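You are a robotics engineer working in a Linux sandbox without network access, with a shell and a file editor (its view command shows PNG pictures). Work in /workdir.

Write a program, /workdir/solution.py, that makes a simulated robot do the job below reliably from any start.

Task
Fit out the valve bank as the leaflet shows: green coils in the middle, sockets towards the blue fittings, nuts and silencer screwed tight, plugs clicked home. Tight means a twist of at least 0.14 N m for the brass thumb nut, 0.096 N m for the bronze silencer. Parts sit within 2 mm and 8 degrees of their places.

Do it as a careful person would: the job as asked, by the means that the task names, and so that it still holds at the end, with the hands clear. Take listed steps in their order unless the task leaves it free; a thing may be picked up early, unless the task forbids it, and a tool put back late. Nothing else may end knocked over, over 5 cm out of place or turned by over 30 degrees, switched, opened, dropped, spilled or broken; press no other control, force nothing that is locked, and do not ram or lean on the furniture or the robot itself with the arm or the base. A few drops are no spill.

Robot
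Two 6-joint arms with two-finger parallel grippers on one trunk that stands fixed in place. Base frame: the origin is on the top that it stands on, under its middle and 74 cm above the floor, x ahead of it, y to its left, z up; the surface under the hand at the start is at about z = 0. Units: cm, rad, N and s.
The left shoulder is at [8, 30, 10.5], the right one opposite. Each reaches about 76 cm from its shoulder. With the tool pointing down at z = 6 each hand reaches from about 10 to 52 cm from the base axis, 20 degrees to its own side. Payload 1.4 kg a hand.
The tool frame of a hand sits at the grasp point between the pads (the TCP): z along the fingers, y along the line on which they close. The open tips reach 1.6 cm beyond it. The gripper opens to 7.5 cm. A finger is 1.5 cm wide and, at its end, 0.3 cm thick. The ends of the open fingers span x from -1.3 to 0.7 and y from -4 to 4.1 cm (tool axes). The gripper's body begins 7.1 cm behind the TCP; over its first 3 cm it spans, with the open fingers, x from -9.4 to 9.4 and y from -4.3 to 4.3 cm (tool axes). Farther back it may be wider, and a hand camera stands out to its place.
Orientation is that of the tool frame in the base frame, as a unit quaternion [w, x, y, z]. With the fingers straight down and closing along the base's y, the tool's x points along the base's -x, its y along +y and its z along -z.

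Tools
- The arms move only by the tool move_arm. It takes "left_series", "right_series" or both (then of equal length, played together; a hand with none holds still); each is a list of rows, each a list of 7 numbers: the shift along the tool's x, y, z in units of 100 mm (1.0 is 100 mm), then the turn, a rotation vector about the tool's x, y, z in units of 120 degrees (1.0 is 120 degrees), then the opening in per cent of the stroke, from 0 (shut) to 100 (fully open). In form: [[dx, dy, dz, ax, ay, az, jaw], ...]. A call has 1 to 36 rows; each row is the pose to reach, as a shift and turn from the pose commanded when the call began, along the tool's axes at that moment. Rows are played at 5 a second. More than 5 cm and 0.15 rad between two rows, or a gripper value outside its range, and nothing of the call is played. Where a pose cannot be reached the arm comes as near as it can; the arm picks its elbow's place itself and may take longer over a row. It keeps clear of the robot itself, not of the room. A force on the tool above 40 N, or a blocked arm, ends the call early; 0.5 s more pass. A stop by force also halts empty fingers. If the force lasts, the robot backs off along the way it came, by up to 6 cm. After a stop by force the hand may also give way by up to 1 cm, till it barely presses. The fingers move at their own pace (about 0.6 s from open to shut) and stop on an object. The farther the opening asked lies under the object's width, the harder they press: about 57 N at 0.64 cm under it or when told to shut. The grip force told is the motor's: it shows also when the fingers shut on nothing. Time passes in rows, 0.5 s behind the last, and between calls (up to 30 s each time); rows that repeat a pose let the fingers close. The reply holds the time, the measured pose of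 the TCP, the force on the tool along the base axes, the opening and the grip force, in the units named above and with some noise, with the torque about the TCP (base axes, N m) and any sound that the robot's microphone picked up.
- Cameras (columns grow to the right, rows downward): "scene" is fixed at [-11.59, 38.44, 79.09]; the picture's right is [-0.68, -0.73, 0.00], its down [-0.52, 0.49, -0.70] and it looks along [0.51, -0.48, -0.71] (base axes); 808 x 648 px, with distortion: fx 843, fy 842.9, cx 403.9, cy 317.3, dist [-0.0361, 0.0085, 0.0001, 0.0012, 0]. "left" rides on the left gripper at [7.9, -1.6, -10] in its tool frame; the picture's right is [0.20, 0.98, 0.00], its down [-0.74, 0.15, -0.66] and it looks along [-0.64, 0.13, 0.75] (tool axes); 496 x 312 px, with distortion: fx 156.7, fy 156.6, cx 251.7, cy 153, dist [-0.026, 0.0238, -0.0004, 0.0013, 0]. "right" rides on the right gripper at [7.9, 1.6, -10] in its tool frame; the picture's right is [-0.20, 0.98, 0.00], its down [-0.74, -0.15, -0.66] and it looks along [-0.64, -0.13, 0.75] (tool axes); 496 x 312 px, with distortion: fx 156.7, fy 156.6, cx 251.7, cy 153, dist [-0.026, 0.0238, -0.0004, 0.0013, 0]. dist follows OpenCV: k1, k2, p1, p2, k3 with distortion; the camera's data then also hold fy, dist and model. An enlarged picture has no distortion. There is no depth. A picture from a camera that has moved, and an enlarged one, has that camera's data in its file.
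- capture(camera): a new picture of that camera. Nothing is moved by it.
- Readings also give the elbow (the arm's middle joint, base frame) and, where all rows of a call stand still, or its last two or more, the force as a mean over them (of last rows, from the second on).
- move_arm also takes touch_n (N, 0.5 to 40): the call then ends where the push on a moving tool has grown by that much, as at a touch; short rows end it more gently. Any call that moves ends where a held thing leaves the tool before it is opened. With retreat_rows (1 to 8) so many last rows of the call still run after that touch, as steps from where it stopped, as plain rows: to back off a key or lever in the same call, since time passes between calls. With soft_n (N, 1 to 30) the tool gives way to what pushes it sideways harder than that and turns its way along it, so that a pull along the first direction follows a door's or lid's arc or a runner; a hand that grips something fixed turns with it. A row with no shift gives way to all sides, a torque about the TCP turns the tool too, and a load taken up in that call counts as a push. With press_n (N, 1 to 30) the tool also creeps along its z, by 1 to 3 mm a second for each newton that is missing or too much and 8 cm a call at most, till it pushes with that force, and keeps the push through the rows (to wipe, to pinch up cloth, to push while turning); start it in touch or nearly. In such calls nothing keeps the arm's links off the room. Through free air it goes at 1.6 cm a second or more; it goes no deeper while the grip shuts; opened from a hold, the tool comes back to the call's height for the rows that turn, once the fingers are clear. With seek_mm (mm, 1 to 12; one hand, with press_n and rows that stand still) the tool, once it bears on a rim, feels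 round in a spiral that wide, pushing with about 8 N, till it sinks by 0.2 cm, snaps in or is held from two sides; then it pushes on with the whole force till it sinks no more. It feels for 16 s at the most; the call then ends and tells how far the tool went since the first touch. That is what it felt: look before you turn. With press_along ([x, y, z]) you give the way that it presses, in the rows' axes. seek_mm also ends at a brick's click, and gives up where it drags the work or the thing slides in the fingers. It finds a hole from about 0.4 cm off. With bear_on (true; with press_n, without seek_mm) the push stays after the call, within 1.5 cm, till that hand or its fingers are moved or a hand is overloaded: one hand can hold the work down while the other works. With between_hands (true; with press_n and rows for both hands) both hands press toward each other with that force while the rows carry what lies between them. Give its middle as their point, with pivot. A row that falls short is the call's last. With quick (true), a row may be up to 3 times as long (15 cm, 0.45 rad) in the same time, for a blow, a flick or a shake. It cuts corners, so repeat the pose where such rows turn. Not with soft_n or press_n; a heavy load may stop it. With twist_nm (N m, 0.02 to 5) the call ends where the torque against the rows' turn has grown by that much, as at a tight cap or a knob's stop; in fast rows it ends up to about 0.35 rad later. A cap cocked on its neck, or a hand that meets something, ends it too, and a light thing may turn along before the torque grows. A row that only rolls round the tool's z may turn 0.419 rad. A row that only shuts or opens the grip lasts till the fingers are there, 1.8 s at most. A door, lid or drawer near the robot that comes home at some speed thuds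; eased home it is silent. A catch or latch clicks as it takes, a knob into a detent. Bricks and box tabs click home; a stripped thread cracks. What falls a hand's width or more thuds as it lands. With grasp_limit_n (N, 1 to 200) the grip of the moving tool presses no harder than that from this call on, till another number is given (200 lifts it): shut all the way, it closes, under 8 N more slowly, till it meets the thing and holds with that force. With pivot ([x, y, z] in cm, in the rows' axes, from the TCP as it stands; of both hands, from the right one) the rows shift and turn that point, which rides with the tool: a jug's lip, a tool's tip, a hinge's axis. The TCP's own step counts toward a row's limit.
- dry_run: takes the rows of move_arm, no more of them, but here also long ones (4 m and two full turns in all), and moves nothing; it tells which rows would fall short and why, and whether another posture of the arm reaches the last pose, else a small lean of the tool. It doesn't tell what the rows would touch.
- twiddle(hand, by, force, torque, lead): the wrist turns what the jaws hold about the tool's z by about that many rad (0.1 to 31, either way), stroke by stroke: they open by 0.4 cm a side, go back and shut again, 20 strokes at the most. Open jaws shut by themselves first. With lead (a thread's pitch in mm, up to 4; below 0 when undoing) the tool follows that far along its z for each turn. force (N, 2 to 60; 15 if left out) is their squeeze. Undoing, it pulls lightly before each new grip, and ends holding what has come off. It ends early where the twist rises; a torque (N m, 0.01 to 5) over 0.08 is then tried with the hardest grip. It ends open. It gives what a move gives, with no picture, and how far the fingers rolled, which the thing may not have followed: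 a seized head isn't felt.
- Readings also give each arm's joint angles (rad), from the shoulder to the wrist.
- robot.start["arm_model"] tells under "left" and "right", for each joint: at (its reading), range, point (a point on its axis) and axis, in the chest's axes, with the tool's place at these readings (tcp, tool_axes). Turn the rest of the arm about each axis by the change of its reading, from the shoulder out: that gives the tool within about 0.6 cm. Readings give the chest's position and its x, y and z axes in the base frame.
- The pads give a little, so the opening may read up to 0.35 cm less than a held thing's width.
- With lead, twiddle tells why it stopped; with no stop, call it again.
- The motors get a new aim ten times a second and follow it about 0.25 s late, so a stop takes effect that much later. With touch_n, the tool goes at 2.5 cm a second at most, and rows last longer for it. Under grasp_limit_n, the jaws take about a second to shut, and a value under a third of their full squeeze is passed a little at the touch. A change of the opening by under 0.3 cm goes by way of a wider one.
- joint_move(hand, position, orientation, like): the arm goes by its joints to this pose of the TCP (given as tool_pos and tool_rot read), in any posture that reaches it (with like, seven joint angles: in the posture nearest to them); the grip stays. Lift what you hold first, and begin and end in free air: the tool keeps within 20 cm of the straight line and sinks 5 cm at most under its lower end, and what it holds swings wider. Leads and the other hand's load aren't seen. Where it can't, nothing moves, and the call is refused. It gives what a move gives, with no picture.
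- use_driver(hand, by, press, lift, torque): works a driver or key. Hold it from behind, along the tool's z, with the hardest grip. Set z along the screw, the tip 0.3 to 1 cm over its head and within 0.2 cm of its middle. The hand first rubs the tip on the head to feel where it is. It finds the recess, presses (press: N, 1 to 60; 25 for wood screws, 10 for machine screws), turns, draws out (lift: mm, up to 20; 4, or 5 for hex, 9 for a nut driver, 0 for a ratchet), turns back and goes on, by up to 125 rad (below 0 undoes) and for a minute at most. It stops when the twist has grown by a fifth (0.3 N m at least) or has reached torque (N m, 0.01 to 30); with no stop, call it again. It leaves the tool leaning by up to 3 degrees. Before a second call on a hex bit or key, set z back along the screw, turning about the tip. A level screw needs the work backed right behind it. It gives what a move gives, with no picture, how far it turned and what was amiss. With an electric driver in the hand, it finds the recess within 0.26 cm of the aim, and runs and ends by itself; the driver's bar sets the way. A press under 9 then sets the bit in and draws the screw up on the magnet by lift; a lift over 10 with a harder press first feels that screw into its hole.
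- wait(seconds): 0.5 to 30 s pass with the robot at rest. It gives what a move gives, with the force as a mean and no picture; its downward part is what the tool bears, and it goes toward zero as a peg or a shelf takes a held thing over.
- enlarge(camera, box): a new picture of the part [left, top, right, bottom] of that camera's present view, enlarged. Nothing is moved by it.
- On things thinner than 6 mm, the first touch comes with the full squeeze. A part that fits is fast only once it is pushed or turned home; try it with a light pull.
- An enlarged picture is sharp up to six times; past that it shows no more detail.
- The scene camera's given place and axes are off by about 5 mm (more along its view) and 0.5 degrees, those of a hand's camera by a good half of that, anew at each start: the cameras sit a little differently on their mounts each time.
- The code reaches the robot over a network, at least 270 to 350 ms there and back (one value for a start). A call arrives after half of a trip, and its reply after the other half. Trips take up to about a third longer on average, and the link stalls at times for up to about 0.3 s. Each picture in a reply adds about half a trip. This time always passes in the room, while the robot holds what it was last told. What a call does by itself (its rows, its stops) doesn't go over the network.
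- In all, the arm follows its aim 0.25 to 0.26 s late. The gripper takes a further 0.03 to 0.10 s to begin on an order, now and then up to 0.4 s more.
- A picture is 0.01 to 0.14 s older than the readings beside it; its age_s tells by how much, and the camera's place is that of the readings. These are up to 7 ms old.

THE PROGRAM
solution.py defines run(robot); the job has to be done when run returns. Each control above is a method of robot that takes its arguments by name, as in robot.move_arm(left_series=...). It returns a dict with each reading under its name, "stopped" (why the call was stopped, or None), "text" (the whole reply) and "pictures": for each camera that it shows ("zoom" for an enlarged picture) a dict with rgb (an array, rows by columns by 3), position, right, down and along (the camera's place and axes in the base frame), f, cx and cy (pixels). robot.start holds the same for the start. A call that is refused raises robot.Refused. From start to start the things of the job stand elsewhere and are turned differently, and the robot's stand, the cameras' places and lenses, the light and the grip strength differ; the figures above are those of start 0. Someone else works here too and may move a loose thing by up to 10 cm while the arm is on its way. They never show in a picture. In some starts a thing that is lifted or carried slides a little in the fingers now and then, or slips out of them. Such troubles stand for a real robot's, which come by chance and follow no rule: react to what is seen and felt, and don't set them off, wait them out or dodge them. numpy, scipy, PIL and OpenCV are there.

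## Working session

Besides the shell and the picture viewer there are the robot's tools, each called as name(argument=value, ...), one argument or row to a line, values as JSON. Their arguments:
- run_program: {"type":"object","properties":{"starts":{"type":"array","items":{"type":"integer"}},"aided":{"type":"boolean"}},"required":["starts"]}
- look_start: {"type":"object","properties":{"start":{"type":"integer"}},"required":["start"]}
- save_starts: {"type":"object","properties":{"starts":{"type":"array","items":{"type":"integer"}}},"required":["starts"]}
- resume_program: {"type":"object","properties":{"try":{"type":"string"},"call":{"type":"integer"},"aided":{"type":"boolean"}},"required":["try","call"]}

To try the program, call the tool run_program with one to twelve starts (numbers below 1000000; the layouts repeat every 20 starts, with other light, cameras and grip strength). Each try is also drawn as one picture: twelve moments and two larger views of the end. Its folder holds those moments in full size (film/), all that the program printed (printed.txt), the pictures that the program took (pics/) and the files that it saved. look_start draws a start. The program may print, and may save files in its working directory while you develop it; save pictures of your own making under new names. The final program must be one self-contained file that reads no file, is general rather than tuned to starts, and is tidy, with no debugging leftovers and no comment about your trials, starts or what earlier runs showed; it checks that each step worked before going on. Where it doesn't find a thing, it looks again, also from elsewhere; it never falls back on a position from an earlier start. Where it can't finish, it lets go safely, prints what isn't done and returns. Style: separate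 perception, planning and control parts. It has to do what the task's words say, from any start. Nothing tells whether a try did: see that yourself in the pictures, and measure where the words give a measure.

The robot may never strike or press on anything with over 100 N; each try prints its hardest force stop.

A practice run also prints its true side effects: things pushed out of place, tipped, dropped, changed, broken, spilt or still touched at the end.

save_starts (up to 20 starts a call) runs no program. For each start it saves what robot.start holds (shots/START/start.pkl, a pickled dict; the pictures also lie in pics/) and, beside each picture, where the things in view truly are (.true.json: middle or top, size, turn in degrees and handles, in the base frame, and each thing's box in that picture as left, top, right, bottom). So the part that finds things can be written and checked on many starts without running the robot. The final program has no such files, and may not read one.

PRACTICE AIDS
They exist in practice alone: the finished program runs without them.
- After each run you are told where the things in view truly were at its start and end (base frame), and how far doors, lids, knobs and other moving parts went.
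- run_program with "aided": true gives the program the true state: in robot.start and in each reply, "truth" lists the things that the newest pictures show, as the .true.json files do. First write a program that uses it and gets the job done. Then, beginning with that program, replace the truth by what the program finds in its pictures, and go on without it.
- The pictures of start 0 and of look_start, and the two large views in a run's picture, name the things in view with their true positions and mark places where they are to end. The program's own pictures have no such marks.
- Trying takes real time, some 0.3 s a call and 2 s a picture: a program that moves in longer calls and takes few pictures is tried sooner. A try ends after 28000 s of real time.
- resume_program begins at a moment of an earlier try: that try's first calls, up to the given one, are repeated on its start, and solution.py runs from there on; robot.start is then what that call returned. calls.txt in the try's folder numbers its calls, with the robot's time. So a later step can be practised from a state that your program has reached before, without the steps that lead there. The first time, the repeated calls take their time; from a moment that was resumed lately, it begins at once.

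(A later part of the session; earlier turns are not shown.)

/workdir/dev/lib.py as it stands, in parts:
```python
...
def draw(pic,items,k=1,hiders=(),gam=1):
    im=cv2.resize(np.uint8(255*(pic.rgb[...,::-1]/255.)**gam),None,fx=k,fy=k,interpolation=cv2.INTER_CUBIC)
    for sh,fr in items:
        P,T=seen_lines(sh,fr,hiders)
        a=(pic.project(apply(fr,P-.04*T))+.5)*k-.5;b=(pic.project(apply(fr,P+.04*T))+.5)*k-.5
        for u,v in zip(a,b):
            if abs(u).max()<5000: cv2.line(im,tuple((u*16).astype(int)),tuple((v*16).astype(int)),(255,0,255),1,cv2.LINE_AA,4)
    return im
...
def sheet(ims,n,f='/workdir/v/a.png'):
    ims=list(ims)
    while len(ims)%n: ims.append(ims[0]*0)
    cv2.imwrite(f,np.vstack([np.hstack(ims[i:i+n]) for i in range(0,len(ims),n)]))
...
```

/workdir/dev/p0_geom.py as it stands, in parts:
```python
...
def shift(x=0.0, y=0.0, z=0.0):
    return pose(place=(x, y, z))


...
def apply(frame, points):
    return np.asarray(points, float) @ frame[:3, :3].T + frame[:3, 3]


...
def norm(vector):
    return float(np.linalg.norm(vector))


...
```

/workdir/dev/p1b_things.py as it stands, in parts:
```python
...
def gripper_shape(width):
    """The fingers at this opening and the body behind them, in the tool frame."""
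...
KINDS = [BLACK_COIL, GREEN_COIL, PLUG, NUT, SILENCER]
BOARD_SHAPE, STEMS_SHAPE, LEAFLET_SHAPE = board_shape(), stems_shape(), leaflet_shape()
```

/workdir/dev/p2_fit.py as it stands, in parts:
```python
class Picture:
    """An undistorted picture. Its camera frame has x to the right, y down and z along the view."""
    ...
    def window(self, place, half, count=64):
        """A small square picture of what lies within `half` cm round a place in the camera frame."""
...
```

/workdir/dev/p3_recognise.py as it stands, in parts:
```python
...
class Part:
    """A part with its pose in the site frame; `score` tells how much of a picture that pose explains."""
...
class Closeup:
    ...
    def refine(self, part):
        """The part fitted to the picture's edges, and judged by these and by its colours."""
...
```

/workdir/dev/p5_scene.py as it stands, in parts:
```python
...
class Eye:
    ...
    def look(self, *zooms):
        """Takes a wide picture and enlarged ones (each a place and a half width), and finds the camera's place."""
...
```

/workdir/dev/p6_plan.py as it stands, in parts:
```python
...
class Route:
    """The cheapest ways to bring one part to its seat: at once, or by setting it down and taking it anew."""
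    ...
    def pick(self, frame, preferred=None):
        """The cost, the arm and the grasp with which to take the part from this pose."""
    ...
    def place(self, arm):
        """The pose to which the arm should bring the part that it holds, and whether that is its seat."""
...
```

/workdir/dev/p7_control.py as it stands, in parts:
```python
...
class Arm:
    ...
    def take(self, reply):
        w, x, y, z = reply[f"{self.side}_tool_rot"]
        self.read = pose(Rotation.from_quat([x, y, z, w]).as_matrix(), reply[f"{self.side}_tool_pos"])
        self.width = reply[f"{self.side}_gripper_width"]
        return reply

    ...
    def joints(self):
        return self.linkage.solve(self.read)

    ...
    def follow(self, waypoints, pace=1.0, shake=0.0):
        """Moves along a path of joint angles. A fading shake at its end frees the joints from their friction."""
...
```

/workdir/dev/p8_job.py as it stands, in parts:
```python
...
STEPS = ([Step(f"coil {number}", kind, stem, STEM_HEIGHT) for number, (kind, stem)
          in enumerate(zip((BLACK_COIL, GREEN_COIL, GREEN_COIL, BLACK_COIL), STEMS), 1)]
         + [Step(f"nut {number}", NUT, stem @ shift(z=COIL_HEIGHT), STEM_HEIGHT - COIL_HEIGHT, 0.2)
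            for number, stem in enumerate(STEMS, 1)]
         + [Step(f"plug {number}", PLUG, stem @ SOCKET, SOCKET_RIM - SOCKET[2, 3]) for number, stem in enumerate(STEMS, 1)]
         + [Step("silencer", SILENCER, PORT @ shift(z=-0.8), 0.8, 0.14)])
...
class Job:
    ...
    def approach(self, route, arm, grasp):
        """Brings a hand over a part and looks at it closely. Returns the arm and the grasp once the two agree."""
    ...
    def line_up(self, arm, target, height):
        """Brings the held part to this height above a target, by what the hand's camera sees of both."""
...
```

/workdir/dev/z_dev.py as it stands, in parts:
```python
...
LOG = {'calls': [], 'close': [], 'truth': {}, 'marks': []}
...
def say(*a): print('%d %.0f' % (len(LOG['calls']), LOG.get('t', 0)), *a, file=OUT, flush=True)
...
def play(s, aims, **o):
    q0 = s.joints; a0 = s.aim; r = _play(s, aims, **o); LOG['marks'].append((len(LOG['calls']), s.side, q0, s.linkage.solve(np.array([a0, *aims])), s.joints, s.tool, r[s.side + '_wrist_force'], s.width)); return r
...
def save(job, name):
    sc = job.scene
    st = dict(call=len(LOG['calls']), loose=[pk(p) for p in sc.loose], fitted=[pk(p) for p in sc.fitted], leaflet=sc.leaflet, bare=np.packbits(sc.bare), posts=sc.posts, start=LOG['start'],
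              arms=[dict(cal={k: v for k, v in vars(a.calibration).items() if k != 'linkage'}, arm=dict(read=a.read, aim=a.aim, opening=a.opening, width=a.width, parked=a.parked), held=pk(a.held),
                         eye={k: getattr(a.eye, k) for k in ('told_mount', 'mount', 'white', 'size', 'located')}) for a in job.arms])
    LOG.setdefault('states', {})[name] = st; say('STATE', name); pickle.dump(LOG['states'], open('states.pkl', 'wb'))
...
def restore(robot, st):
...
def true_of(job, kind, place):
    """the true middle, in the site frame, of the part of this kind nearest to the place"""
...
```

```bash
cd /workdir/dev; cat p8_job.py z_dev.py x1.py build.sh lib.py; echo; cut -c1-230 ../runs/009_start14/log.txt | sed -n '28,120p'
```

```text
class Step:
    """A step of the leaflet: a kind of part, its seat, how far it goes down into that seat, and its twist (N m)."""

    def __init__(self, name, kind, seat, depth, torque=0.0):
        self.name, self.kind, self.seat, self.depth, self.torque = name, kind, seat, depth, torque


STEPS = ([Step(f"coil {number}", kind, stem, STEM_HEIGHT) for number, (kind, stem)
          in enumerate(zip((BLACK_COIL, GREEN_COIL, GREEN_COIL, BLACK_COIL), STEMS), 1)]
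         + [Step(f"nut {number}", NUT, stem @ shift(z=COIL_HEIGHT), STEM_HEIGHT - COIL_HEIGHT, 0.2)
            for number, stem in enumerate(STEMS, 1)]
         + [Step(f"plug {number}", PLUG, stem @ SOCKET, SOCKET_RIM - SOCKET[2, 3]) for number, stem in enumerate(STEMS, 1)]
         + [Step("silencer", SILENCER, PORT @ shift(z=-0.8), 0.8, 0.14)])
LOOKALIKES = [[BLACK_COIL], [GREEN_COIL], [PLUG], [NUT, SILENCER]]


class Job:
    def __init__(self, robot):
        self.robot, self.scene = robot, Scene()
        width, height = np.shape(robot.start["pictures"]["scene"]["rgb"])[1::-1]
        site, _ = find_board(*read_picture(robot.enlarge(camera="scene", box=[0, 0, width, height])))
        self.arms = [Arm(robot, side, inverse(site), self.scene) for side in ("left", "right")]
        self.place_posts(inverse(site))
        self.leaflet_poses = np.array([shift(x, y) @ spin(Z * yaw * DEG) for x in np.arange(20, 30, 0.3)
                                       for y in np.arange(-22, 22, 0.6) for yaw in np.arange(-6, 6.1, 1.5)])
        self.leaflet_votes = np.zeros(len(self.leaflet_poses))

    def place_posts(self, base):
        self.scene.posts = [(apply(base, (0, 0, 0)), 6.5, 60)]
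        self.scene.posts += [(apply(base, arm.linkage.foot), 5.5, 13) for arm in self.arms]

    def travel(self, arm, goal, shake=0.0):
        for other in self.arms:
            if other is not arm:
                self.park(other)
        arm.follow(plan_path(arm, Terrain(self.scene), goal)[1:], shake=shake)

    def park(self, arm):
        if not arm.parked:
            outward = spin(Z * np.sign(arm.linkage.foot[1]) * 25 * DEG)
            rest = arm.calibration.base @ shift(*arm.linkage.foot[:2]) @ outward @ shift(27, 0, 22) @ DOWN
            arm.follow(plan_path(arm, Terrain(self.scene), within_reach(arm, rest))[1:])
            arm.parked = True

    def missing(self, kind):
        parts = self.scene.loose + self.scene.fitted + [arm.held for arm in self.arms if arm.held]
        return kind.count - sum(part.kind is kind for part in parts)

    def take_stock(self, eye):
        """Drops the parts that the newest wide picture no longer shows, and adds those that it shows anew."""
        scene = self.scene
        scene.loose = [part for part in scene.loose if not eye.is_gone(part)]
        for kinds in LOOKALIKES:
            for place in eye.strays(kinds)[:6]:
                if any(self.missing(kind) > 0 for kind in kinds):
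                    part = eye.closeup(kinds, place)
                    if part.sure and all(norm(part.middle - other.middle) > 1.2 for other in scene.loose + scene.fitted):
                        scene.loose.append(part)

    def view_from(self, arm, x, y, z, yaw=0):
        side = np.sign(arm.linkage.foot[1])
        self.travel(arm, within_reach(arm, shift(x, side * y, z) @ spin(Z * side * yaw * DEG) @ DOWN))

    def survey(self):
        for arm in self.arms:
            for number, (view, opening) in enumerate((((-4, 12, 17), 7.5), ((9, 15, 16), 3.0), ((7, 27, 19), 7.5),
                                                      ((-12, 19, 17), 3.0))):
                arm.opening = opening
                self.view_from(arm, *view)
                if number < 2:
                    arm.eye.find_mount()
                arm.eye.look()
                arm.eye.map_mat()
                self.leaflet_votes += arm.eye.leaflet_evidence(self.leaflet_poses)
                self.scene.leaflet = self.leaflet_poses[self.leaflet_votes.argmax()]
                self.place_posts(nudge(arm.calibration.base, arm.calibration.values[18:24]))
                self.take_stock(arm.eye)
        self.scene.leaflet_found = True

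    def approach(self, route, arm, grasp):
        """Brings a hand over a part and looks at it closely. Returns the arm and the grasp once the two agree."""
        part = route.part
        for _ in range(4):
            tool = part.frame @ grasp.frame
            arm.opening = grasp.width + JAW_PLAY
            self.travel(arm, within_reach(arm, shift(z=HOVER) @ tool), shake=1)
            picture, = arm.eye.look((part.middle, part.kind.shape.radius + 1.3))
            seen = arm.eye.closeup([part.kind], part.middle, picture, part)
            if not seen.sure:
                self.scene.loose.remove(part)
                self.take_stock(arm.eye)
                raise Setback(f"the {part.kind.name} is not where it was")
            part.frame, looked = seen.frame, arm
            _, arm, grasp = route.pick(part.frame, (arm, tool))
            if arm is None:
                raise Setback(f"no hand can take the {part.kind.name}")
            change = gap(part.frame @ grasp.frame, tool)
            if arm is looked and norm(change[:3]) < 1.0 and norm(change[3:]) < 12 * DEG:
                return arm, grasp
        raise Setback(f"the {part.kind.name} looks different each time")

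    def pick(self, part, arm, grasp):
        tool = part.frame @ grasp.frame
        arm.opening = grasp.width + JAW_PLAY
        arm.follow([arm.calibration.joints(shift(z=height) @ tool) for height in (HOVER - 0.6, 1.2, 0.2)], 0.3)
        arm.trim(tool, 0.12)
        miss = (inverse(tool) @ arm.tool)[:3, 3]
        arm.grip(0)
        self.scene.loose.remove(part)
        arm.held = Part(part.kind, shift(-miss[0], 0, -miss[2]) @ inverse(grasp.frame))
        arm.go(shift(z=HOVER) @ tool, 0.3)
        self.check_held(arm)

    def check_held(self, arm, picture=None):
        seen = arm.eye.held_part(picture) if arm.width > 0.8 else None
        if not (seen and seen.sure):
            raise Setback(f"the {arm.held.kind.name} is not in the hand as it should be")
        arm.held = seen

    def line_up(self, arm, target, height):
        """Brings the held part to this height above a target, by what the hand's camera sees of both."""
        tool = target @ inverse(arm.held.frame)
        self.travel(arm, within_reach(arm, shift(z=height + 0.5) @ tool), shake=1)
        for _ in range(3):
            pictures = arm.eye.look((apply(arm.tool, arm.held.middle), arm.held.kind.shape.radius + 0.6), (target[:3, 3], 6))
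            self.check_held(arm, pictures[0])
            tool = tool_for(target, arm.held, tool)
            miss = gap(shift(z=height) @ tool, arm.tool)
            arm.trim(shift(z=height) @ tool, 0.05, shake=1)
            if norm(miss[:2]) < 0.3 and norm(miss[3:]) < 1.5 * DEG:
                break
        return tool

    def let_go(self, arm, rise=HOVER):
        part = Part(arm.held.kind, arm.tool @ arm.held.frame)
        arm.grip(arm.width + JAW_PLAY)
        arm.held = None
        arm.follow([within_reach(arm, shift(z=height) @ arm.tool) for height in (rise / 2, rise)], 0.3)
        return part


# ---- development only
import pickle, time, traceback, zlib, base64
np.set_printoptions(precision=2, suppress=True, linewidth=200)
LOG = {'calls': [], 'close': [], 'truth': {}, 'marks': []}
OUT = open('log.txt', 'w')
def say(*a): print('%d %.0f' % (len(LOG['calls']), LOG.get('t', 0)), *a, file=OUT, flush=True)
class Spy:
    def __init__(s, r): s.r = r; s.start = r.start; s.Refused = r.Refused; s.npic = 0
    def __getattr__(s, n):
        def f(**k):
            r = getattr(s.r, n)(**k); LOG['t'] = r.get('t', LOG.get('t', 0))
            LOG['calls'].append((n, k, {a: b for a, b in r.items() if a != 'pictures'}))
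            if 'truth' in r: LOG['truth'] = r['truth']
            if r.get('stopped') or n in ('twiddle',) or (n == 'move_arm' and len(k) > 1): say('  >', n, {a: b for a, b in k.items() if 'series' not in a}, '| stopped', r.get('stopped'), '|', words(r))
            return r
        return f
def words(r):
    return ' / '.join(l for l in r['text'].split('\n') if l.strip() and not any(l.startswith(p) for p in ('left_', 'right_', 'chest', 't:')))[:400]
def tag(sh):
    for k in KINDS:
        if sh is k.shape: return k.name
    return 'board' if sh is BOARD_SHAPE else round(2 * abs(sh.solids[0][0][0, 1]), 2)
def spy_closeup(cls):
    init, rec = Closeup.__init__, cls.recognise
    def recognise(s, kinds, expected=None):
        t = time.process_time(); r = rec(s, kinds, expected); P = s.picture
        LOG['close'].append(dict(call=len(LOG['calls']), cls=cls.__name__, jpg=cv2.imencode('.jpg', P.rgb, [1, 96])[1], focal=P.focal, centre=P.centre, args=s.args, hiders=[(tag(a), b, c) for a, b, c in s.hiders],
            kinds=[k.name for k in kinds], expected=expected and expected.frame, result=(r.kind.name, r.frame, r.sure, r.support), truth=LOG['truth']))
        e = gap(r.frame, expected.frame) if expected else None
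        say(cls.__name__, len(LOG['close']) - 1, r.kind.name, r.sure, r.middle, 'tilt %.0f' % (angle_between(r.frame[:3, 2], Z) / DEG), np.array(getattr(r, 'note', 0)), ('moved', r.middle - expected.middle, e[3:] / DEG) if expected else '')
        return r
    cls.recognise = recognise
_init = Closeup.__init__
def init(s, picture, camera, white, place, half, hiders): s.args = (camera, white, place, half); _init(s, picture, camera, white, place, half, hiders)
Closeup.__init__ = init; spy_closeup(Closeup); spy_closeup(HeldCloseup)
_locate = Eye.locate
def locate(s, pictures):
    ok = _locate(s, pictures); a, n, e = s.note; say('locate', s.arm.side, ok, '%.2f' % a, n, e[:3], e[3:] / DEG, 'at', s.arm.tool[:3, 3]); return ok
Eye.locate = locate
_play = Arm.play
def play(s, aims, **o):
    q0 = s.joints; a0 = s.aim; r = _play(s, aims, **o); LOG['marks'].append((len(LOG['calls']), s.side, q0, s.linkage.solve(np.array([a0, *aims])), s.joints, s.tool, r[s.side + '_wrist_force'], s.width)); return r
Arm.play = play
def dev(main):
    def run(robot):
        t = time.process_time()
        try: main(Spy(robot))
        except BaseException as e:
            say(traceback.format_exc()); print(traceback.format_exc()[-600:])
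        say('cpu', time.process_time() - t); pickle.dump(LOG, open('log.pkl', 'wb'))
    return run
KN = {k.name: k for k in KINDS}
def pk(p): return p and (p.kind.name, p.frame)
def upk(p): return p and Part(KN[p[0]], p[1])
def save(job, name):
    sc = job.scene
    st = dict(call=len(LOG['calls']), loose=[pk(p) for p in sc.loose], fitted=[pk(p) for p in sc.fitted], leaflet=sc.leaflet, bare=np.packbits(sc.bare), posts=sc.posts, start=LOG['start'],
              arms=[dict(cal={k: v for k, v in vars(a.calibration).items() if k != 'linkage'}, arm=dict(read=a.read, aim=a.aim, opening=a.opening, width=a.width, parked=a.parked), held=pk(a.held),
                         eye={k: getattr(a.eye, k) for k in ('told_mount', 'mount', 'white', 'size', 'located')}) for a in job.arms])
    LOG.setdefault('states', {})[name] = st; say('STATE', name); pickle.dump(LOG['states'], open('states.pkl', 'wb'))
def keep_start(robot): LOG['start'] = {k: v for k, v in robot.start.items() if k not in ('pictures', 'truth', 'text')}
def restore(robot, st):
    job = Job.__new__(Job); job.robot = robot; sc = job.scene = Scene(); LOG['start'] = st['start']
    sc.loose, sc.fitted = [upk(p) for p in st['loose']], [upk(p) for p in st['fitted']]
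    sc.leaflet, sc.leaflet_found, sc.posts = st['leaflet'], True, st['posts']; sc.bare = np.unpackbits(st['bare']).reshape(MAP_SIZE) > 0
    job.arms = []
    for side, s in zip(('left', 'right'), st['arms']):
        a = Arm.__new__(Arm); a.robot, a.side, a.failures = robot, side, []; a.linkage = Linkage(st['start'], side); a.calibration = Calibration(a.linkage, np.eye(4))
        vars(a.calibration).update(s['cal']); vars(a).update(s['arm']); a.held = upk(s['held'])
        a.eye = Eye.__new__(Eye); vars(a.eye).update(s['eye'], robot=robot, arm=a, scene=sc); job.arms.append(a)
    return job
def true_of(job, kind, place):
    """the true middle, in the site frame, of the part of this kind nearest to the place"""
    T = LOG['truth'] or []
    for t in T:
        if t['name'] == 'valve board': LOG['site'] = np.array([t['centre'][0] - 5.5, t['centre'][1], 0])
        if t['name'] == 'valve manifold': LOG['site'] = np.array([t['centre'][0] + .2, t['centre'][1], 0]) if 'site' not in LOG else LOG['site']
    c = [(np.array(t['centre']) - LOG.get('site', 0), t['tilt'], t['yaw']) for t in T if t['name'].split()[-1] == kind.name.split()[-1]]
    return min(c, key=lambda t: norm(t[0] - place), default=None)
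@dev
def run(robot):
    import os
    keep_start(robot); LOG['truth'] = robot.start.get('truth'); say(os.getcwd(), os.path.exists('/workdir/dev/lib.py'), os.cpu_count())
    job = Job(robot); true_of(job, NUT, Z); job.survey(); sc = job.scene
    say('leaflet', sc.leaflet[:2, 3], heading(sc.leaflet[:3, 0]) / DEG, job.leaflet_votes.max(), 'missing', [job.missing(k) for k in KINDS])
    say(robot.dry_run(left_series=[[0, 0, -.1, 0, 0, 0, 100]])['text'])
    save(job, 'survey')
    for step in STEPS[:4]:
        picks = [(*route.pick(route.part.frame), route) for route in (Route(job.arms, sc, p, step) for p in sc.loose if p.kind is step.kind)]
        cost, arm, grasp, route = min(picks, key=lambda p: p[0]); say(step.name, 'costs', [p[0] for p in picks], arm.side)
        arm, grasp = job.approach(route, arm, grasp); job.pick(route.part, arm, grasp); say('width', arm.width)
        target, seated = route.place(arm); say('target', target[:3, 3], seated)
        if not seated: break
        tool = job.line_up(arm, target, step.depth + .3)
        say('true', true_of(job, step.kind, arm.tool[:3, 3]), 'est', apply(arm.tool, arm.held.middle))
        for h in (step.depth - .7, step.depth - 1.8, 1.0, -.2):
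            say('miss', (arm.tool @ arm.held.frame)[:3, 3] - target[:3, 3]); arm.follow([arm.calibration.joints(shift(z=h) @ tool)], .12); say(LOG['marks'][-1][6])
        say('miss', (arm.tool @ arm.held.frame)[:3, 3] - target[:3, 3])
        part = job.let_go(arm); sc.fitted.append(part); p, = arm.eye.look((part.middle, 5)); arm.eye.closeup([part.kind], part.middle, p, part)
        say('true', true_of(job, step.kind, part.middle)); save(job, step.name)
#!/bin/bash
# build.sh [extra files]: concatenates the parts into solution.py
cd /workdir/dev; cat p0_geom.py p1_shape.py p1b_things.py p2_fit.py p3_recognise.py p4_arm.py p5_scene.py p6_plan.py p7_control.py p8_job.py "$@" > ../solution.py; python3 -m py_compile ../solution.py
import os
os.environ['OPENBLAS_NUM_THREADS']='1'
import glob,pickle,time,sys,json
exec(compile(''.join(open(f).read() for f in sorted(glob.glob('/workdir/dev/p[0-9]*.py'),key=lambda f:f.replace('_','!'))),'all','exec'))
np.set_printoptions(precision=2,suppress=True,linewidth=170)
def draw(pic,items,k=1,hiders=(),gam=1):
    im=cv2.resize(np.uint8(255*(pic.rgb[...,::-1]/255.)**gam),None,fx=k,fy=k,interpolation=cv2.INTER_CUBIC)
    for sh,fr in items:
        P,T=seen_lines(sh,fr,hiders)
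        a=(pic.project(apply(fr,P-.04*T))+.5)*k-.5;b=(pic.project(apply(fr,P+.04*T))+.5)*k-.5
        for u,v in zip(a,b):
            if abs(u).max()<5000: cv2.line(im,tuple((u*16).astype(int)),tuple((v*16).astype(int)),(255,0,255),1,cv2.LINE_AA,4)
    return im
def rpose(r,h):
    w,x,y,z=r[h+'_tool_rot']
    return pose(Rotation.from_quat([x,y,z,w]).as_matrix(),r[h+'_tool_pos'])
def sheet(ims,n,f='/workdir/v/a.png'):
    ims=list(ims)
    while len(ims)%n: ims.append(ims[0]*0)
    cv2.imwrite(f,np.vstack([np.hstack(ims[i:i+n]) for i in range(0,len(ims),n)]))
def RP(d): return read_picture({'pictures':{'zoom':d}})

45 64 Closeup 13 black coil True [-0.53 18.52  3.04] tilt 1 [0.56 0.82 1.   0.  ] ('moved', array([-0.05,  0.02, -0.01]), array([1.18, 0.14, 0.59]))
52 76 HeldCloseup 14 black coil True [1.4  0.   1.06] tilt 180 [0.56 0.73 1.   0.08] ('moved', array([0.11, 0.  , 0.04]), array([-0.25,  0.09, -1.05]))
52 76 width 2.96
52 76 target [ 1.73 10.4   3.99] True
56 80 locate left True 0.83 1040 [-0.07  0.01 -0.05] [ 0.27 -0.02  0.12] at [ 1.52 10.49 11.03]
56 80 HeldCloseup 15 black coil True [ 1.41 -0.01  1.04] tilt 180 [0.61 0.71 1.   0.08] ('moved', array([ 0.02, -0.01, -0.02]), array([0.12, 0.17, 0.16]))
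59 89 true (array([ 0.2, 10.3,  9.8]), 1, -91.0) est [ 0.12 10.3   9.84]
59 89 miss [-0.1  -0.1   4.36]
60 91 [1.1, -0.2, 0.0]
60 91 miss [0.01 0.   3.54]
61 93 [1.8, -0.8, 1.1]
61 93 miss [-0.01  0.05  2.52]
62 95 [0.0, 0.4, -0.3]
62 95 miss [0.   0.05 1.36]
63 97 [-0.9, -0.2, 0.1]
63 97 miss [0.04 0.05 0.18]
67 100 locate left True 0.84 957 [-0.04 -0.09 -0.02] [ 0.04 -0.03 -0.09] at [ 1.59 10.46  9.46]
67 100 Closeup 16 black coil False [ 0.21 10.4   5.54] tilt 0 [0.48 0.83 0.98 0.  ] ('moved', array([-0.04, -0.05, -0.12]), array([ 0.29,  0.03, -0.63]))
67 100 true (array([ 0.2, 10.4,  5.5]), 0, -91.0)
67 100 STATE coil 1
67 100 coil 2 costs [np.float64(0.18000019845466847), np.float64(0.28000915658770176)] left
70 106 locate left True 0.85 256 [ 0.09 -0.01 -0.02] [-0.14 -0.19  0.08] at [ 1.02 25.08  7.28]
70 106 Closeup 17 green coil True [-0.54 24.96  3.04] tilt 0 [0.65 0.82 1.   0.  ] ('moved', array([-0.07, -0.05, -0.01]), array([ 0.01, -0.  ,  0.42]))
77 117 HeldCloseup 18 green coil True [ 1.57 -0.    1.16] tilt 179 [0.67 0.76 1.   0.  ] ('moved', array([ 0.07, -0.  ,  0.03]), array([-0.76, -0.17, -0.65]))
77 117 width 2.95
77 117 target [1.73 5.2  3.99] True
81 122 locate left True 0.85 1170 [-0.05  0.06 -0.03] [ 0.26 -0.02  0.01] at [ 1.74  5.36 11.2 ]
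81 122 HeldCloseup 19 green coil True [ 1.56 -0.    1.17] tilt 179 [0.65 0.76 1.   0.  ] ('moved', array([-0.01, -0.  ,  0.01]), array([ 0.1 ,  0.32, -0.04]))
84 132 true (array([0.2, 5.3, 9.9]), 1, -90.0) est [0.21 5.27 9.88]
84 132 miss [0.   0.08 4.4 ]
85 134 [0.3, -0.5, 0.1]
85 134 miss [-0.1   0.    3.39]
86 136 [0.5, 0.0, -0.8]
86 136 miss [-0.01  0.03  2.4 ]
87 137 [-0.6, -0.2, 0.2]
87 137 miss [-0.06 -0.01  1.27]
88 139 [3.1, -2.2, 2.1]
88 139 miss [-0.01  0.03  0.04]
92 143 locate left True 0.84 1134 [ 0.04 -0.02 -0.01] [ 0.04 -0.05  0.06] at [1.58 5.22 9.44]
92 143 Closeup 20 green coil True [0.16 5.17 5.53] tilt 0 [0.63 0.8  0.98 0.  ] ('moved', array([-0.03, -0.06,  0.02]), array([ 0.37,  0.38, -0.48]))
92 143 true (array([0.2, 5.2, 5.5]), 0, -91.0)
92 143 STATE coil 2
92 143 coil 3 costs [np.float64(0.28000915658770176)] left
95 150 locate left True 0.79 256 [-0.09 -0.02 -0.06] [-0.22  0.11 -0.03] at [12.32 18.48  7.89]
95 150 Closeup 21 green coil True [11.04 18.54  3.05] tilt 0 [0.54 0.8  0.99 0.  ] ('moved', array([ 0.06,  0.04, -0.02]), array([ 0.1 , -0.26,  0.49]))
101 160 HeldCloseup 22 green coil True [-0.04 -1.51  1.88] tilt 179 [0.59 0.71 0.96 0.  ] ('moved', array([-0.01,  0.  ,  0.07]), array([ 0.34, -0.63,  0.23]))
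101 160 width 3.35
101 160 target [1.73 0.   3.99] True
105 166 locate left True 0.79 789 [-0.14 -0.06 -0.  ] [-0.01 -0.3  -0.04] at [ 1.57 -0.04 12.21]
105 166 HeldCloseup 23 green coil True [-0.06 -1.5   1.9 ] tilt 180 [0.56 0.7  0.96 0.  ] ('moved', array([-0.02,  0.01,  0.02]), array([-0.18,  0.99, -0.4 ]))
108 175 true (array([ 0.1, -0.1,  9.8]), 1, -91.0) est [ 0.22 -0.03  9.87]
108 175 miss [ 0.02 -0.04  4.4 ]
109 177 [0.9, -3.3, 0.3]
109 177 miss [-0.07  0.11  3.3 ]
110 179 [1.6, -1.3, 4.4]
110 179 miss [-0.06  0.09  2.97]
111 181 [1.3, -2.2, 9.3]
111 181 miss [-0.09  0.05  2.88]
112 183 [1.0, -0.6, 0.1]
112 183 miss [0.04 0.05 0.04]
116 186 locate left True 0.76 742 [-0.05 -0.02  0.04] [-0.11 -0.22 -0.02] at [ 1.66  0.13 10.28]
116 186 Closeup 24 green coil True [0.22 0.01 5.55] tilt 0 [0.6  0.77 0.95 0.  ] ('moved', array([-0.02, -0.04,  0.04]), array([-0.36,  0.08, -0.38]))
116 186 true (array([0.2, 0. , 5.5]), 0, -91.0)
116 186 STATE coil 3
116 186 coil 4 costs [np.float64(0.23969242170880206)] left
119 193 locate left True 0.73 315 [ 0.03  0.01 -0.01] [-0.01 -0.22  0.15] at [10.74 23.89  7.28]
119 193 Closeup 25 black coil True [ 9.66 24.47  3.03] tilt 0 [0.54 0.83 1.   0.  ] ('moved', array([-0.02, -0.1 ,  0.03]), array([ 0.25, -0.21,  0.66]))
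124 201 HeldCloseup 26 black coil True [1.26 0.   1.14] tilt 179 [0.62 0.74 1.   0.07] ('moved', array([0.03, 0.  , 0.05]), array([-0.36, -0.47, -0.43]))
124 201 width 2.95
124 201 target [ 1.73 -5.2   3.99] True
128 206 locate left True 0.87 1133 [-0.03  0.11 -0.07] [ 0.19 -0.07 -0.01] at [ 1.39 -5.04 11.29]
128 206 HeldCloseup 27 black coil True [1.26 0.   1.15] tilt 179 [0.64 0.77 1.   0.2 ] ('moved', array([-0.  , -0.  ,  0.01]), array([-0.28,  0.24, -0.16]))
131 216 true (array([ 0.2, -5.2,  9.7]), 1, -91.0) est [ 0.25 -5.17  9.68]
131 216 miss [0.04 0.04 4.2 ]
132 217 [-2.3, 3.0, -1.0]
132 217 miss [-0.05 -0.06  3.52]
133 219 [1.7, -2.1, 0.5]
133 219 miss [-0.05  0.01  2.39]
134 221 [-0.5, 0.8, -0.9]
134 221 miss [-0.01  0.05  1.02]
135 223 [2.2, -1.6, 1.8]
135 223 miss [-0.06 -0.05  0.05]
139 226 locate left True 0.86 1137 [-0.01 -0.02  0.03] [-0.03 -0.07 -0.02] at [ 1.45 -5.25 10.12]
139 226 Closeup 28 black coil False [ 0.15 -5.21  5.53] tilt 0 [0.44 0.84 0.98 0.  ] ('moved', array([0.  , 0.03, 0.  ]), array([ 0.03, -0.05, -0.44]))
139 226 true (array([ 0.2, -5.2,  5.5]), 0, -91.0)
139 226 STATE coil 4
139 226 cpu 27.035363586
```

```bash
cd /workdir/dev; cat t5.py
```

```text
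from lib import *
V=pickle.load(open('views8.pkl','rb'));G=gripper_shape(7.5);D={}
KN={'black valve coil':BLACK_COIL,'green valve coil':GREEN_COIL,'brass thumb nut':NUT,'orange indicator plug':PLUG,'bronze silencer':SILENCER}
OB=[];ims=[];n=0;E=[];rng=np.random.default_rng(0);t0=time.time()
for s,h,i,fr,M in V:
    if s not in D: D[s]=pickle.load(open(f'../runs/008_start{s}/log.pkl','rb'))
    o=D[s][4][i];c=D[s][2];W=RP(o[2])[0];hid=[(G,inverse(M),.35),(BOARD_SHAPE,fr,-.15)];cam=inverse(fr)
    cv=W.paint(W.canvas(255),BOARD_SHAPE,fr);W.paint(cv,G,inverse(M));white=np.median(W.smooth[cv==BOARD],0);white*=165/white.mean()
    T=[(t,np.array(t['centre'])-[c[0]-5.5,c[1],0]) for t in D[s][3] if t['name'] in KN]
    for z in o[3]:
        P=RP(z)[0];t,p=min(T,key=lambda t:norm(P.project(apply(fr,t[1]))-P.size/2));k=KN[t['name']]
        ks=[NUT,SILENCER] if k in(NUT,SILENCER) else [k]
        cu=Closeup(P,cam,white,p+rng.normal(0,.4,3)*[1,1,0],max(x.shape.radius for x in ks)+1,hid);r=cu.recognise(ks);n+=1
        tilt=angle_between(r.frame[:3,2],Z)/DEG;e=r.middle-p;dy=wrap(heading(r.frame[:3,0])-(t['yaw']+90)*DEG,2*np.pi/k.folds)/DEG if t['tilt']<5 and k.folds<9 else 0
        bad=r.kind is not k or abs(tilt-t['tilt'])>10 or norm(e)>.6 or abs(dy)>6
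        if not hasattr(r,"note"): continue
        if not bad: E.append(np.r_[e,dy,r.note]);OB.append((k.name,r.frame,P,fr,hid,t["tilt"]))
        if (bad and r.note[2]>.55) or (not r.sure and r.note[2]>.55) or 5<t["tilt"]<85:
            print(len(ims),s,i,k.name,'->',r.kind.name,'BAD' if bad else '',r.sure,'tilt %d/%d'%(tilt,t['tilt']),e,'%.0f'%dy,np.array(r.note))
            im=draw(P,[(r.kind.shape,fr@r.frame)],1,hid,.7)[6:306,98:398];cv2.putText(im,str(len(ims)),(5,20),0,.7,(255,255,255),2);ims.append(cv2.resize(im,(250,250),interpolation=cv2.INTER_AREA))
E=np.array(E);print(n,len(E),(time.time()-t0)/n,E.mean(0),E.std(0),np.percentile(E,5,axis=0));sheet(ims[:30],6)
src=open('par.py').read();exec(src[src.index('def bundle'):src.index('def read_pose')]);exec(src[src.index('PLUG=dict'):].replace('PLUG=','PL=').replace('NUT=','NU=').replace('SIL=','SI='))
for name,build,p0 in(('plug',plug,dict(hw=1.02,z0=.8,z1=3.3,sw=.735,ch=.23,cw=.52,lr=.28,top=3.4)),('nut',nut,dict(r=1.085,h=1.15,tr=.78,top=1.4,hr=.44))):
    ob=[]
    for nm,F,P,fr,hid,tl in OB:
        if nm!=name or 5<tl<85: continue
        F=F.copy();g=float(ground(F[:3,3]));F[2,3]=g+(1.05 if tl>5 else 0)
        ob.append([fr@F,[P],hid,fr@F,spread((.5,.5,.04),(.5,.5,10),fr[:3,:3])])
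    bundle(build,p0,list(p0),ob,(3,2,1.5,1,1,1),.2)
```

```bash
cd /workdir/dev; cat >> lib.py <<'EOF'
KN={k.name:k for k in KINDS}
def shape_of(t): return KN[t].shape if t in KN else BOARD_SHAPE if t=='board' else gripper_shape(t)
def load_close(c):
    P=Picture(cv2.imdecode(c['jpg'],1),c['focal'],c['centre']);hid=[(shape_of(a),b,m) for a,b,m in c['hiders']]
    cu=globals()[c['cls']](P,*c['args'],hid);kinds=[KN[k] for k in c['kinds']]
    return cu,kinds,None if c['expected'] is None else Part(KN[c['result'][0]] if len(kinds)>1 else kinds[0],c['expected'])
PAL=np.array([[90,120,60],[140,180,200],[230,230,230],[0,0,0],[0,200,0],[0,120,255],[0,220,220],[60,90,150],[255,0,255]],np.uint8)
def panel(cu,part,size=250,label=''):
    W=cu.picture.window(apply(cu.into,cu.place),cu.pixel_area**.5*32*apply(cu.into,cu.place)[2]/norm(apply(cu.into,cu.place)),size)
    im=draw(W,[(part.kind.shape,cu.into@part.frame)] if part else [],1,cu.hiders,.7);cv2.putText(im,label,(3,16),0,.5,(255,255,255),1);return im
def classes(cu,size=250):
    g=cu.gains;return cv2.resize(PAL[np.where(g.max(0)>-.4,g.argmax(0),8)]//np.where(cu.clear,1,2)[...,None].astype(np.uint8),(size,size),interpolation=0)
def LOGOF(r): return pickle.load(open(glob.glob(f'/workdir/runs/{r}/log.pkl')[0],'rb'))
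EOF
cat > t8.py <<'EOF'
from lib import *
ims=[]
for r,i in (('009_start8',14),('009_start9',14),('009_start9',15),('009_start9',1),('009_start14',16),('009_start14',28)):
    c=LOGOF(r)['close'][i];cu,ks,ex=load_close(c);res=Part(KN[c['result'][0]],c['result'][1])
    ims+=[panel(cu,None),panel(cu,res),classes(cu)]
    if ex: e=cu.refine(ex);print(r,i,e.score,np.array(e.note))
    e=cu.refine(res);print(r,i,'res',e.score,np.array(e.note))
sheet(ims,6)
EOF
python3 t8.py
```

```text
009_start8 14 20.53196790161926 [0.71 0.84 1.   0.04]
009_start8 14 res 22.065263775476886 [0.76 0.85 1.   0.14]
009_start9 14 11.234653294950164 [0.41 0.84 0.98 0.05]
009_start9 14 res 11.138486259805363 [0.4  0.85 0.98 0.05]
009_start9 15 res 13.365942583302129 [0.54 0.7  0.94 0.06]
009_start9 1 res 14.084461609208141 [0.78 0.27 0.74 0.29]
009_start14 16 12.956875853880582 [0.48 0.82 0.98 0.  ]
009_start14 16 res 12.998557487857122 [0.48 0.83 0.98 0.  ]
009_start14 28 11.852480485240168 [0.44 0.84 0.98 0.  ]
009_start14 28 res 11.853125774865067 [0.44 0.84 0.98 0.  ]
```

View /workdir/v/a.png

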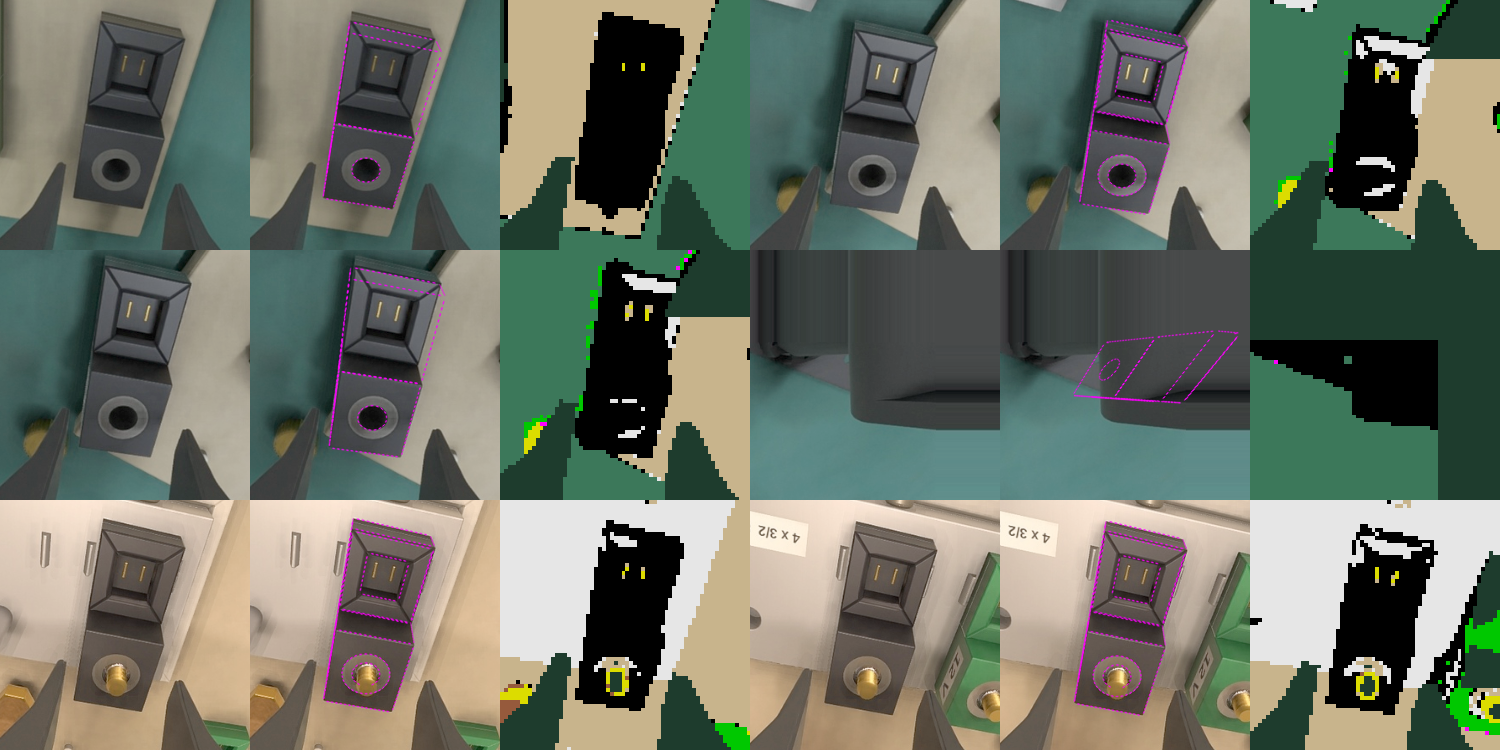

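```bash
cd /workdir/dev; tail -3 ../runs/009_start14/calls.txt | cut -c1-200; ls ../runs/009_start14 | head -20
cat >> z_dev.py <<'EOF'
def resume(robot, run, name):
    st = pickle.load(open(f'/workdir/runs/{run}/states.pkl', 'rb'))[name]; job = restore(robot, st); LOG['truth'] = robot.start.get('truth')
    LOG['site'] = st.get('site', 0); return job
EOF
cat > x2.py <<'EOF'
@dev
def run(robot):
    job = resume(robot, '009_start14', 'coil 4'); sc = job.scene; LOG['site'] = np.array([30.4, 0, 0.])
    LOG['site'][1] = [t['centre'][1] for t in pickle.load(open('/workdir/shots/14/start.pkl', 'rb')).get('truth', []) if t['name'] == 'valve board'][0] if 0 else 0
    for step in STEPS[4:5]:
        picks = [(*route.pick(route.part.frame), route) for route in (Route(job.arms, sc, p, step) for p in sc.loose if p.kind is step.kind)]
        cost, arm, grasp, route = min(picks, key=lambda p: p[0]); say(step.name, 'costs', [p[0] for p in picks], arm.side)
        arm, grasp = job.approach(route, arm, grasp); job.pick(route.part, arm, grasp); say('width', arm.width)
        target, seated = route.place(arm); say('target', target[:3, 3], seated)
        if not seated: break
        tool = job.line_up(arm, target, step.depth + .3)
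        say('true', true_of(job, step.kind, arm.tool[:3, 3]), 'est', apply(arm.tool, arm.held.middle), 'joints', arm.joints)
        save(job, 'over')
        def tell(): say('miss', (arm.tool @ arm.held.frame)[:3, 3] - target[:3, 3], LOG['marks'][-1][6], 'true', true_of(job, step.kind, arm.tool[:3, 3]))
        for h in (step.depth - .2, step.depth - .5):
            arm.follow([arm.calibration.joints(shift(z=h) @ tool)], .12); tell()
        arm.play([arm.aim] * 5, press_n=4); tell()
        arm.eye.look((apply(arm.tool, arm.held.middle), 2.5)); tell()
        save(job, 'on')
        for i in range(3):
            r = arm.take(robot.twiddle(hand=arm.side, by=12, force=15, torque=.2, lead=1.0)); arm.aim = arm.read
            say(r['text']); arm.eye.look((apply(arm.tool, arm.held.middle), 2.5)); tell(); say(arm.joints)
EOF
./build.sh z_dev.py x2.py
```

```text
137 226.2 s move_arm
138 226.5 s enlarge
139 227.1 s enlarge
calls.txt
film
film.png
log.pkl
log.txt
pics
printed.txt
solution.py
states.pkl
```

resume_program(
  try="009_start14",
  call=139,
  aided=true,
)

```text
start 14: the program ran to its end; ended at 233 s after 1 calls; force stops 0; side effects: none; picture: runs/010_start14/film.png
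truly, at the start (base frame, cm): black valve coil middle [29.9, 21.0, 3.0], turned -90.0 degrees; green valve coil middle [29.9, 27.5, 3.0], turned -90.0 degrees; green valve coil middle [41.4, 21.0, 3.0], turned -90.0 degrees; black valve coil middle [40.1, 27.0, 3.0], turned -125.0 degrees; brass thumb nut middle [48.6, 1.9, 2.2], turned -28.0 degrees; brass thumb nut middle [40.8, -14.3, 2.2], turned 105.0 degrees; brass thumb nut middle [42.5, -23.5, 2.2], turned -7.0 degrees; brass thumb nut middle [46.3, -16.9, 2.2], turned -154.0 degrees; orange indicator plug middle [44.3, -3.9, 3.2], turned 36.0 degrees; orange indicator plug middle [48.3, -8.9, 3.2], turned 92.0 degrees; orange indicator plug middle [36.0, -18.7, 3.2], turned 77.0 degrees; orange indicator plug middle [36.7, -14.4, 3.2], turned 18.0 degrees; bronze silencer middle [38.1, 8.1, 3.3], turned -123.0 degrees; grey work shirt middle [33.8, -42.1, 4.6], its own corners (two of the hem, then the upper outer ends) [[43.3, -46.3, 0.2], [40.4, -44.5, 0.2], [43.5, -38.2, 3.1], [43.3, -39.4, 0.4]], the middle of its top edge [28.0, -39.9, 8.0], 12% lying open; blue work shirt middle [32.6, 48.8, 4.4], its own corners (two of the hem, then the upper outer ends) [[23.3, 48.0, 0.3], [33.6, 50.5, 0.2], [24.5, 36.4, 1.2], [25.8, 54.7, 0.1]], the middle of its top edge [43.4, 45.6, 0.5], 12% lying open; valve board middle [35.9, 2.5, 1.4], turned -90.0 degrees
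truly, at the end (base frame, cm): black valve coil middle [30.6, 12.9, 5.5], turned -91.0 degrees; green valve coil middle [30.6, 7.7, 5.5], turned -91.0 degrees; green valve coil middle [30.6, 2.5, 5.5], turned -91.0 degrees; black valve coil middle [30.6, -2.7, 5.5], turned -91.0 degrees; brass thumb nut middle [48.6, 1.9, 2.2], turned -28.0 degrees; brass thumb nut middle [40.8, -14.3, 2.2], turned 105.0 degrees; brass thumb nut middle [42.5, -23.5, 2.2], turned -7.0 degrees; brass thumb nut middle [46.3, -16.9, 2.2], turned -154.0 degrees; orange indicator plug middle [44.3, -3.9, 3.2], turned 36.0 degrees; orange indicator plug middle [48.3, -8.9, 3.2], turned 92.0 degrees; orange indicator plug middle [36.0, -18.7, 3.2], turned 77.0 degrees; orange indicator plug middle [36.7, -14.4, 3.2], turned 18.0 degrees; bronze silencer middle [38.1, 8.1, 3.3], turned -123.0 degrees; valve leaflet middle [62.5, -0.9, 13.3], turned -91.0 degrees; valve board middle [35.9, 2.5, 1.4], turned -90.0 degrees; grey work shirt middle [33.8, -42.1, 4.6], its own corners (two of the hem, then the upper outer ends) [[43.3, -46.3, 0.2], [40.4, -44.5, 0.2], [43.5, -38.2, 3.1], [43.3, -39.4, 0.4]], the middle of its top edge [28.0, -39.9, 8.0], 12% lying open
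      ~~~~~~~~~~~~^^^^^^^^^^^^^^^^^^^
  File "solution.py", line 1556, in approach
    self.travel(arm, within_reach(arm, shift(z=HOVER) @ tool), shake=1)
    ~~~~~~~~~~~^^^^^^^^^^^^^^^^^^^^^^^^^^^^^^^^^^^^^^^^^^^^^^^^^^^^^^^^
  File "solution.py", line 1506, in travel
    arm.follow(plan_path(arm, Terrain(self.scene), goal)[1:], shake=shake)
    ~~~~~~~~~~^^^^^^^^^^^^^^^^^^^^^^^^^^^^^^^^^^^^^^^^^^^^^^^^^^^^^^^^^^^^
  File "solution.py", line 1450, in follow
    raise Setback(f"the {self.side} arm did not get there: {reply['stopped']}")
<run_path>.Setback: the left arm did not get there: None
```

```bash
cd /workdir/dev; cut -c1-250 ../runs/010_start14/log.txt | head -5; cat > t9.py <<'EOF'
from lib import *
L=LOGOF('010_start14')
for n,k,r in L['calls']: print(n,np.array(k['left_series']).round(2),r['text'][:700])
for m in L['marks']: print(m[2],m[3][-1],m[4])
EOF
python3 t9.py
```

```text
0 0 nut 1 costs [np.float64(1.5683773149904972), np.float64(1.3029021103292335), np.float64(1.516236530445118), np.float64(1.4212526441889777)] left
1 233 Traceback (most recent call last):
  File "solution.py", line 1658, in run
    try: main(Spy(robot))
         ~~~~^^^^^^^^^^^^
move_arm [[-0.01 -0.02 -0.12  0.01 -0.    0.   43.6 ]
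 [-0.05 -0.03 -0.28  0.01 -0.   -0.01 43.6 ]
 [-0.22 -0.02 -0.28  0.01 -0.01 -0.08 43.6 ]
 [-0.39  0.   -0.28  0.01 -0.01 -0.14 43.6 ]
 [-0.56  0.03 -0.28  0.02 -0.02 -0.2  43.6 ]
 [-0.75  0.07 -0.28  0.03 -0.02 -0.26 43.6 ]
 [-0.93  0.12 -0.28  0.03 -0.03 -0.33 43.6 ]
 [-1.12  0.18 -0.28  0.04 -0.03 -0.39 43.6 ]
 [-1.31  0.26 -0.29  0.04 -0.04 -0.45 43.6 ]
 [-1.5   0.35 -0.3   0.05 -0.04 -0.51 43.6 ]
 [-1.69  0.45 -0.31  0.06 -0.04 -0.57 43.6 ]
 [-1.74  0.5  -0.06  0.03 -0.03 -0.59 43.6 ]
 [-1.73  0.52  0.19  0.01 -0.02 -0.6  43.6 ]
 [-1.73  0.53  0.31 -0.01 -0.02 -0.6  43.6 ]
 [-1.71  0.58  0.34 -0.01 -0.   -0.59 43.6 ]
 [-1.74  0.5   0.3  -0.   -0.03 -0.6  43.6 ]
 [-1.72  0.56  0.32 -0.01 -0.01 -0.59 43.6 ]
 [-1.73  0.52  0.31 -0.   -0.02 -0.6  43.6 ]
 [-1.73  0.53  0.31 -0.01 -0.02 -0.6  43.6 ]] t: 233.0
left_tool_pos: [50.22, -0.15, 7.84]
left_tool_rot: [0.029, -0.587, 0.804, -0.085]
left_wrist_force: [1.4, -0.9, -0.3]
left_ft_torque: [-0.25, -0.43, 0.01]
left_gripper_width: 3.23
left_grasp_force: 0.2
left_joint angles: [0.511, 0.958, 0.0, 0.632, 1.375, 1.553, 1.775]
left_elbow: [26.74, 18.52, 25.92]
right_tool_pos: [29.08, -41.38, 21.88]
right_tool_rot: [0.114, 0.243, 0.963, -0.011]
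right_wrist_force: [-0.6, 0.0, -0.7]
right_ft_torque: [0.01, 0.0, 0.01]
right_gripper_width: 3.05
right_grasp_force: 0.0
right_joint angles: [-0.48, -0.033, 0.0, 1.463, 1.484, 1.539, 0.017]
right_elbow: [7.14, -30.65, 37.21]
left joints allow a turn about the tool's z of: [0.175, -0.175]
chest position
[-0.85  0.64  0.82  1.57  0.02 -0.87] [-0.51  0.96  0.4   1.7   0.01 -1.78] [-0.51  0.95  0.4   1.61  0.02 -1.77]
```

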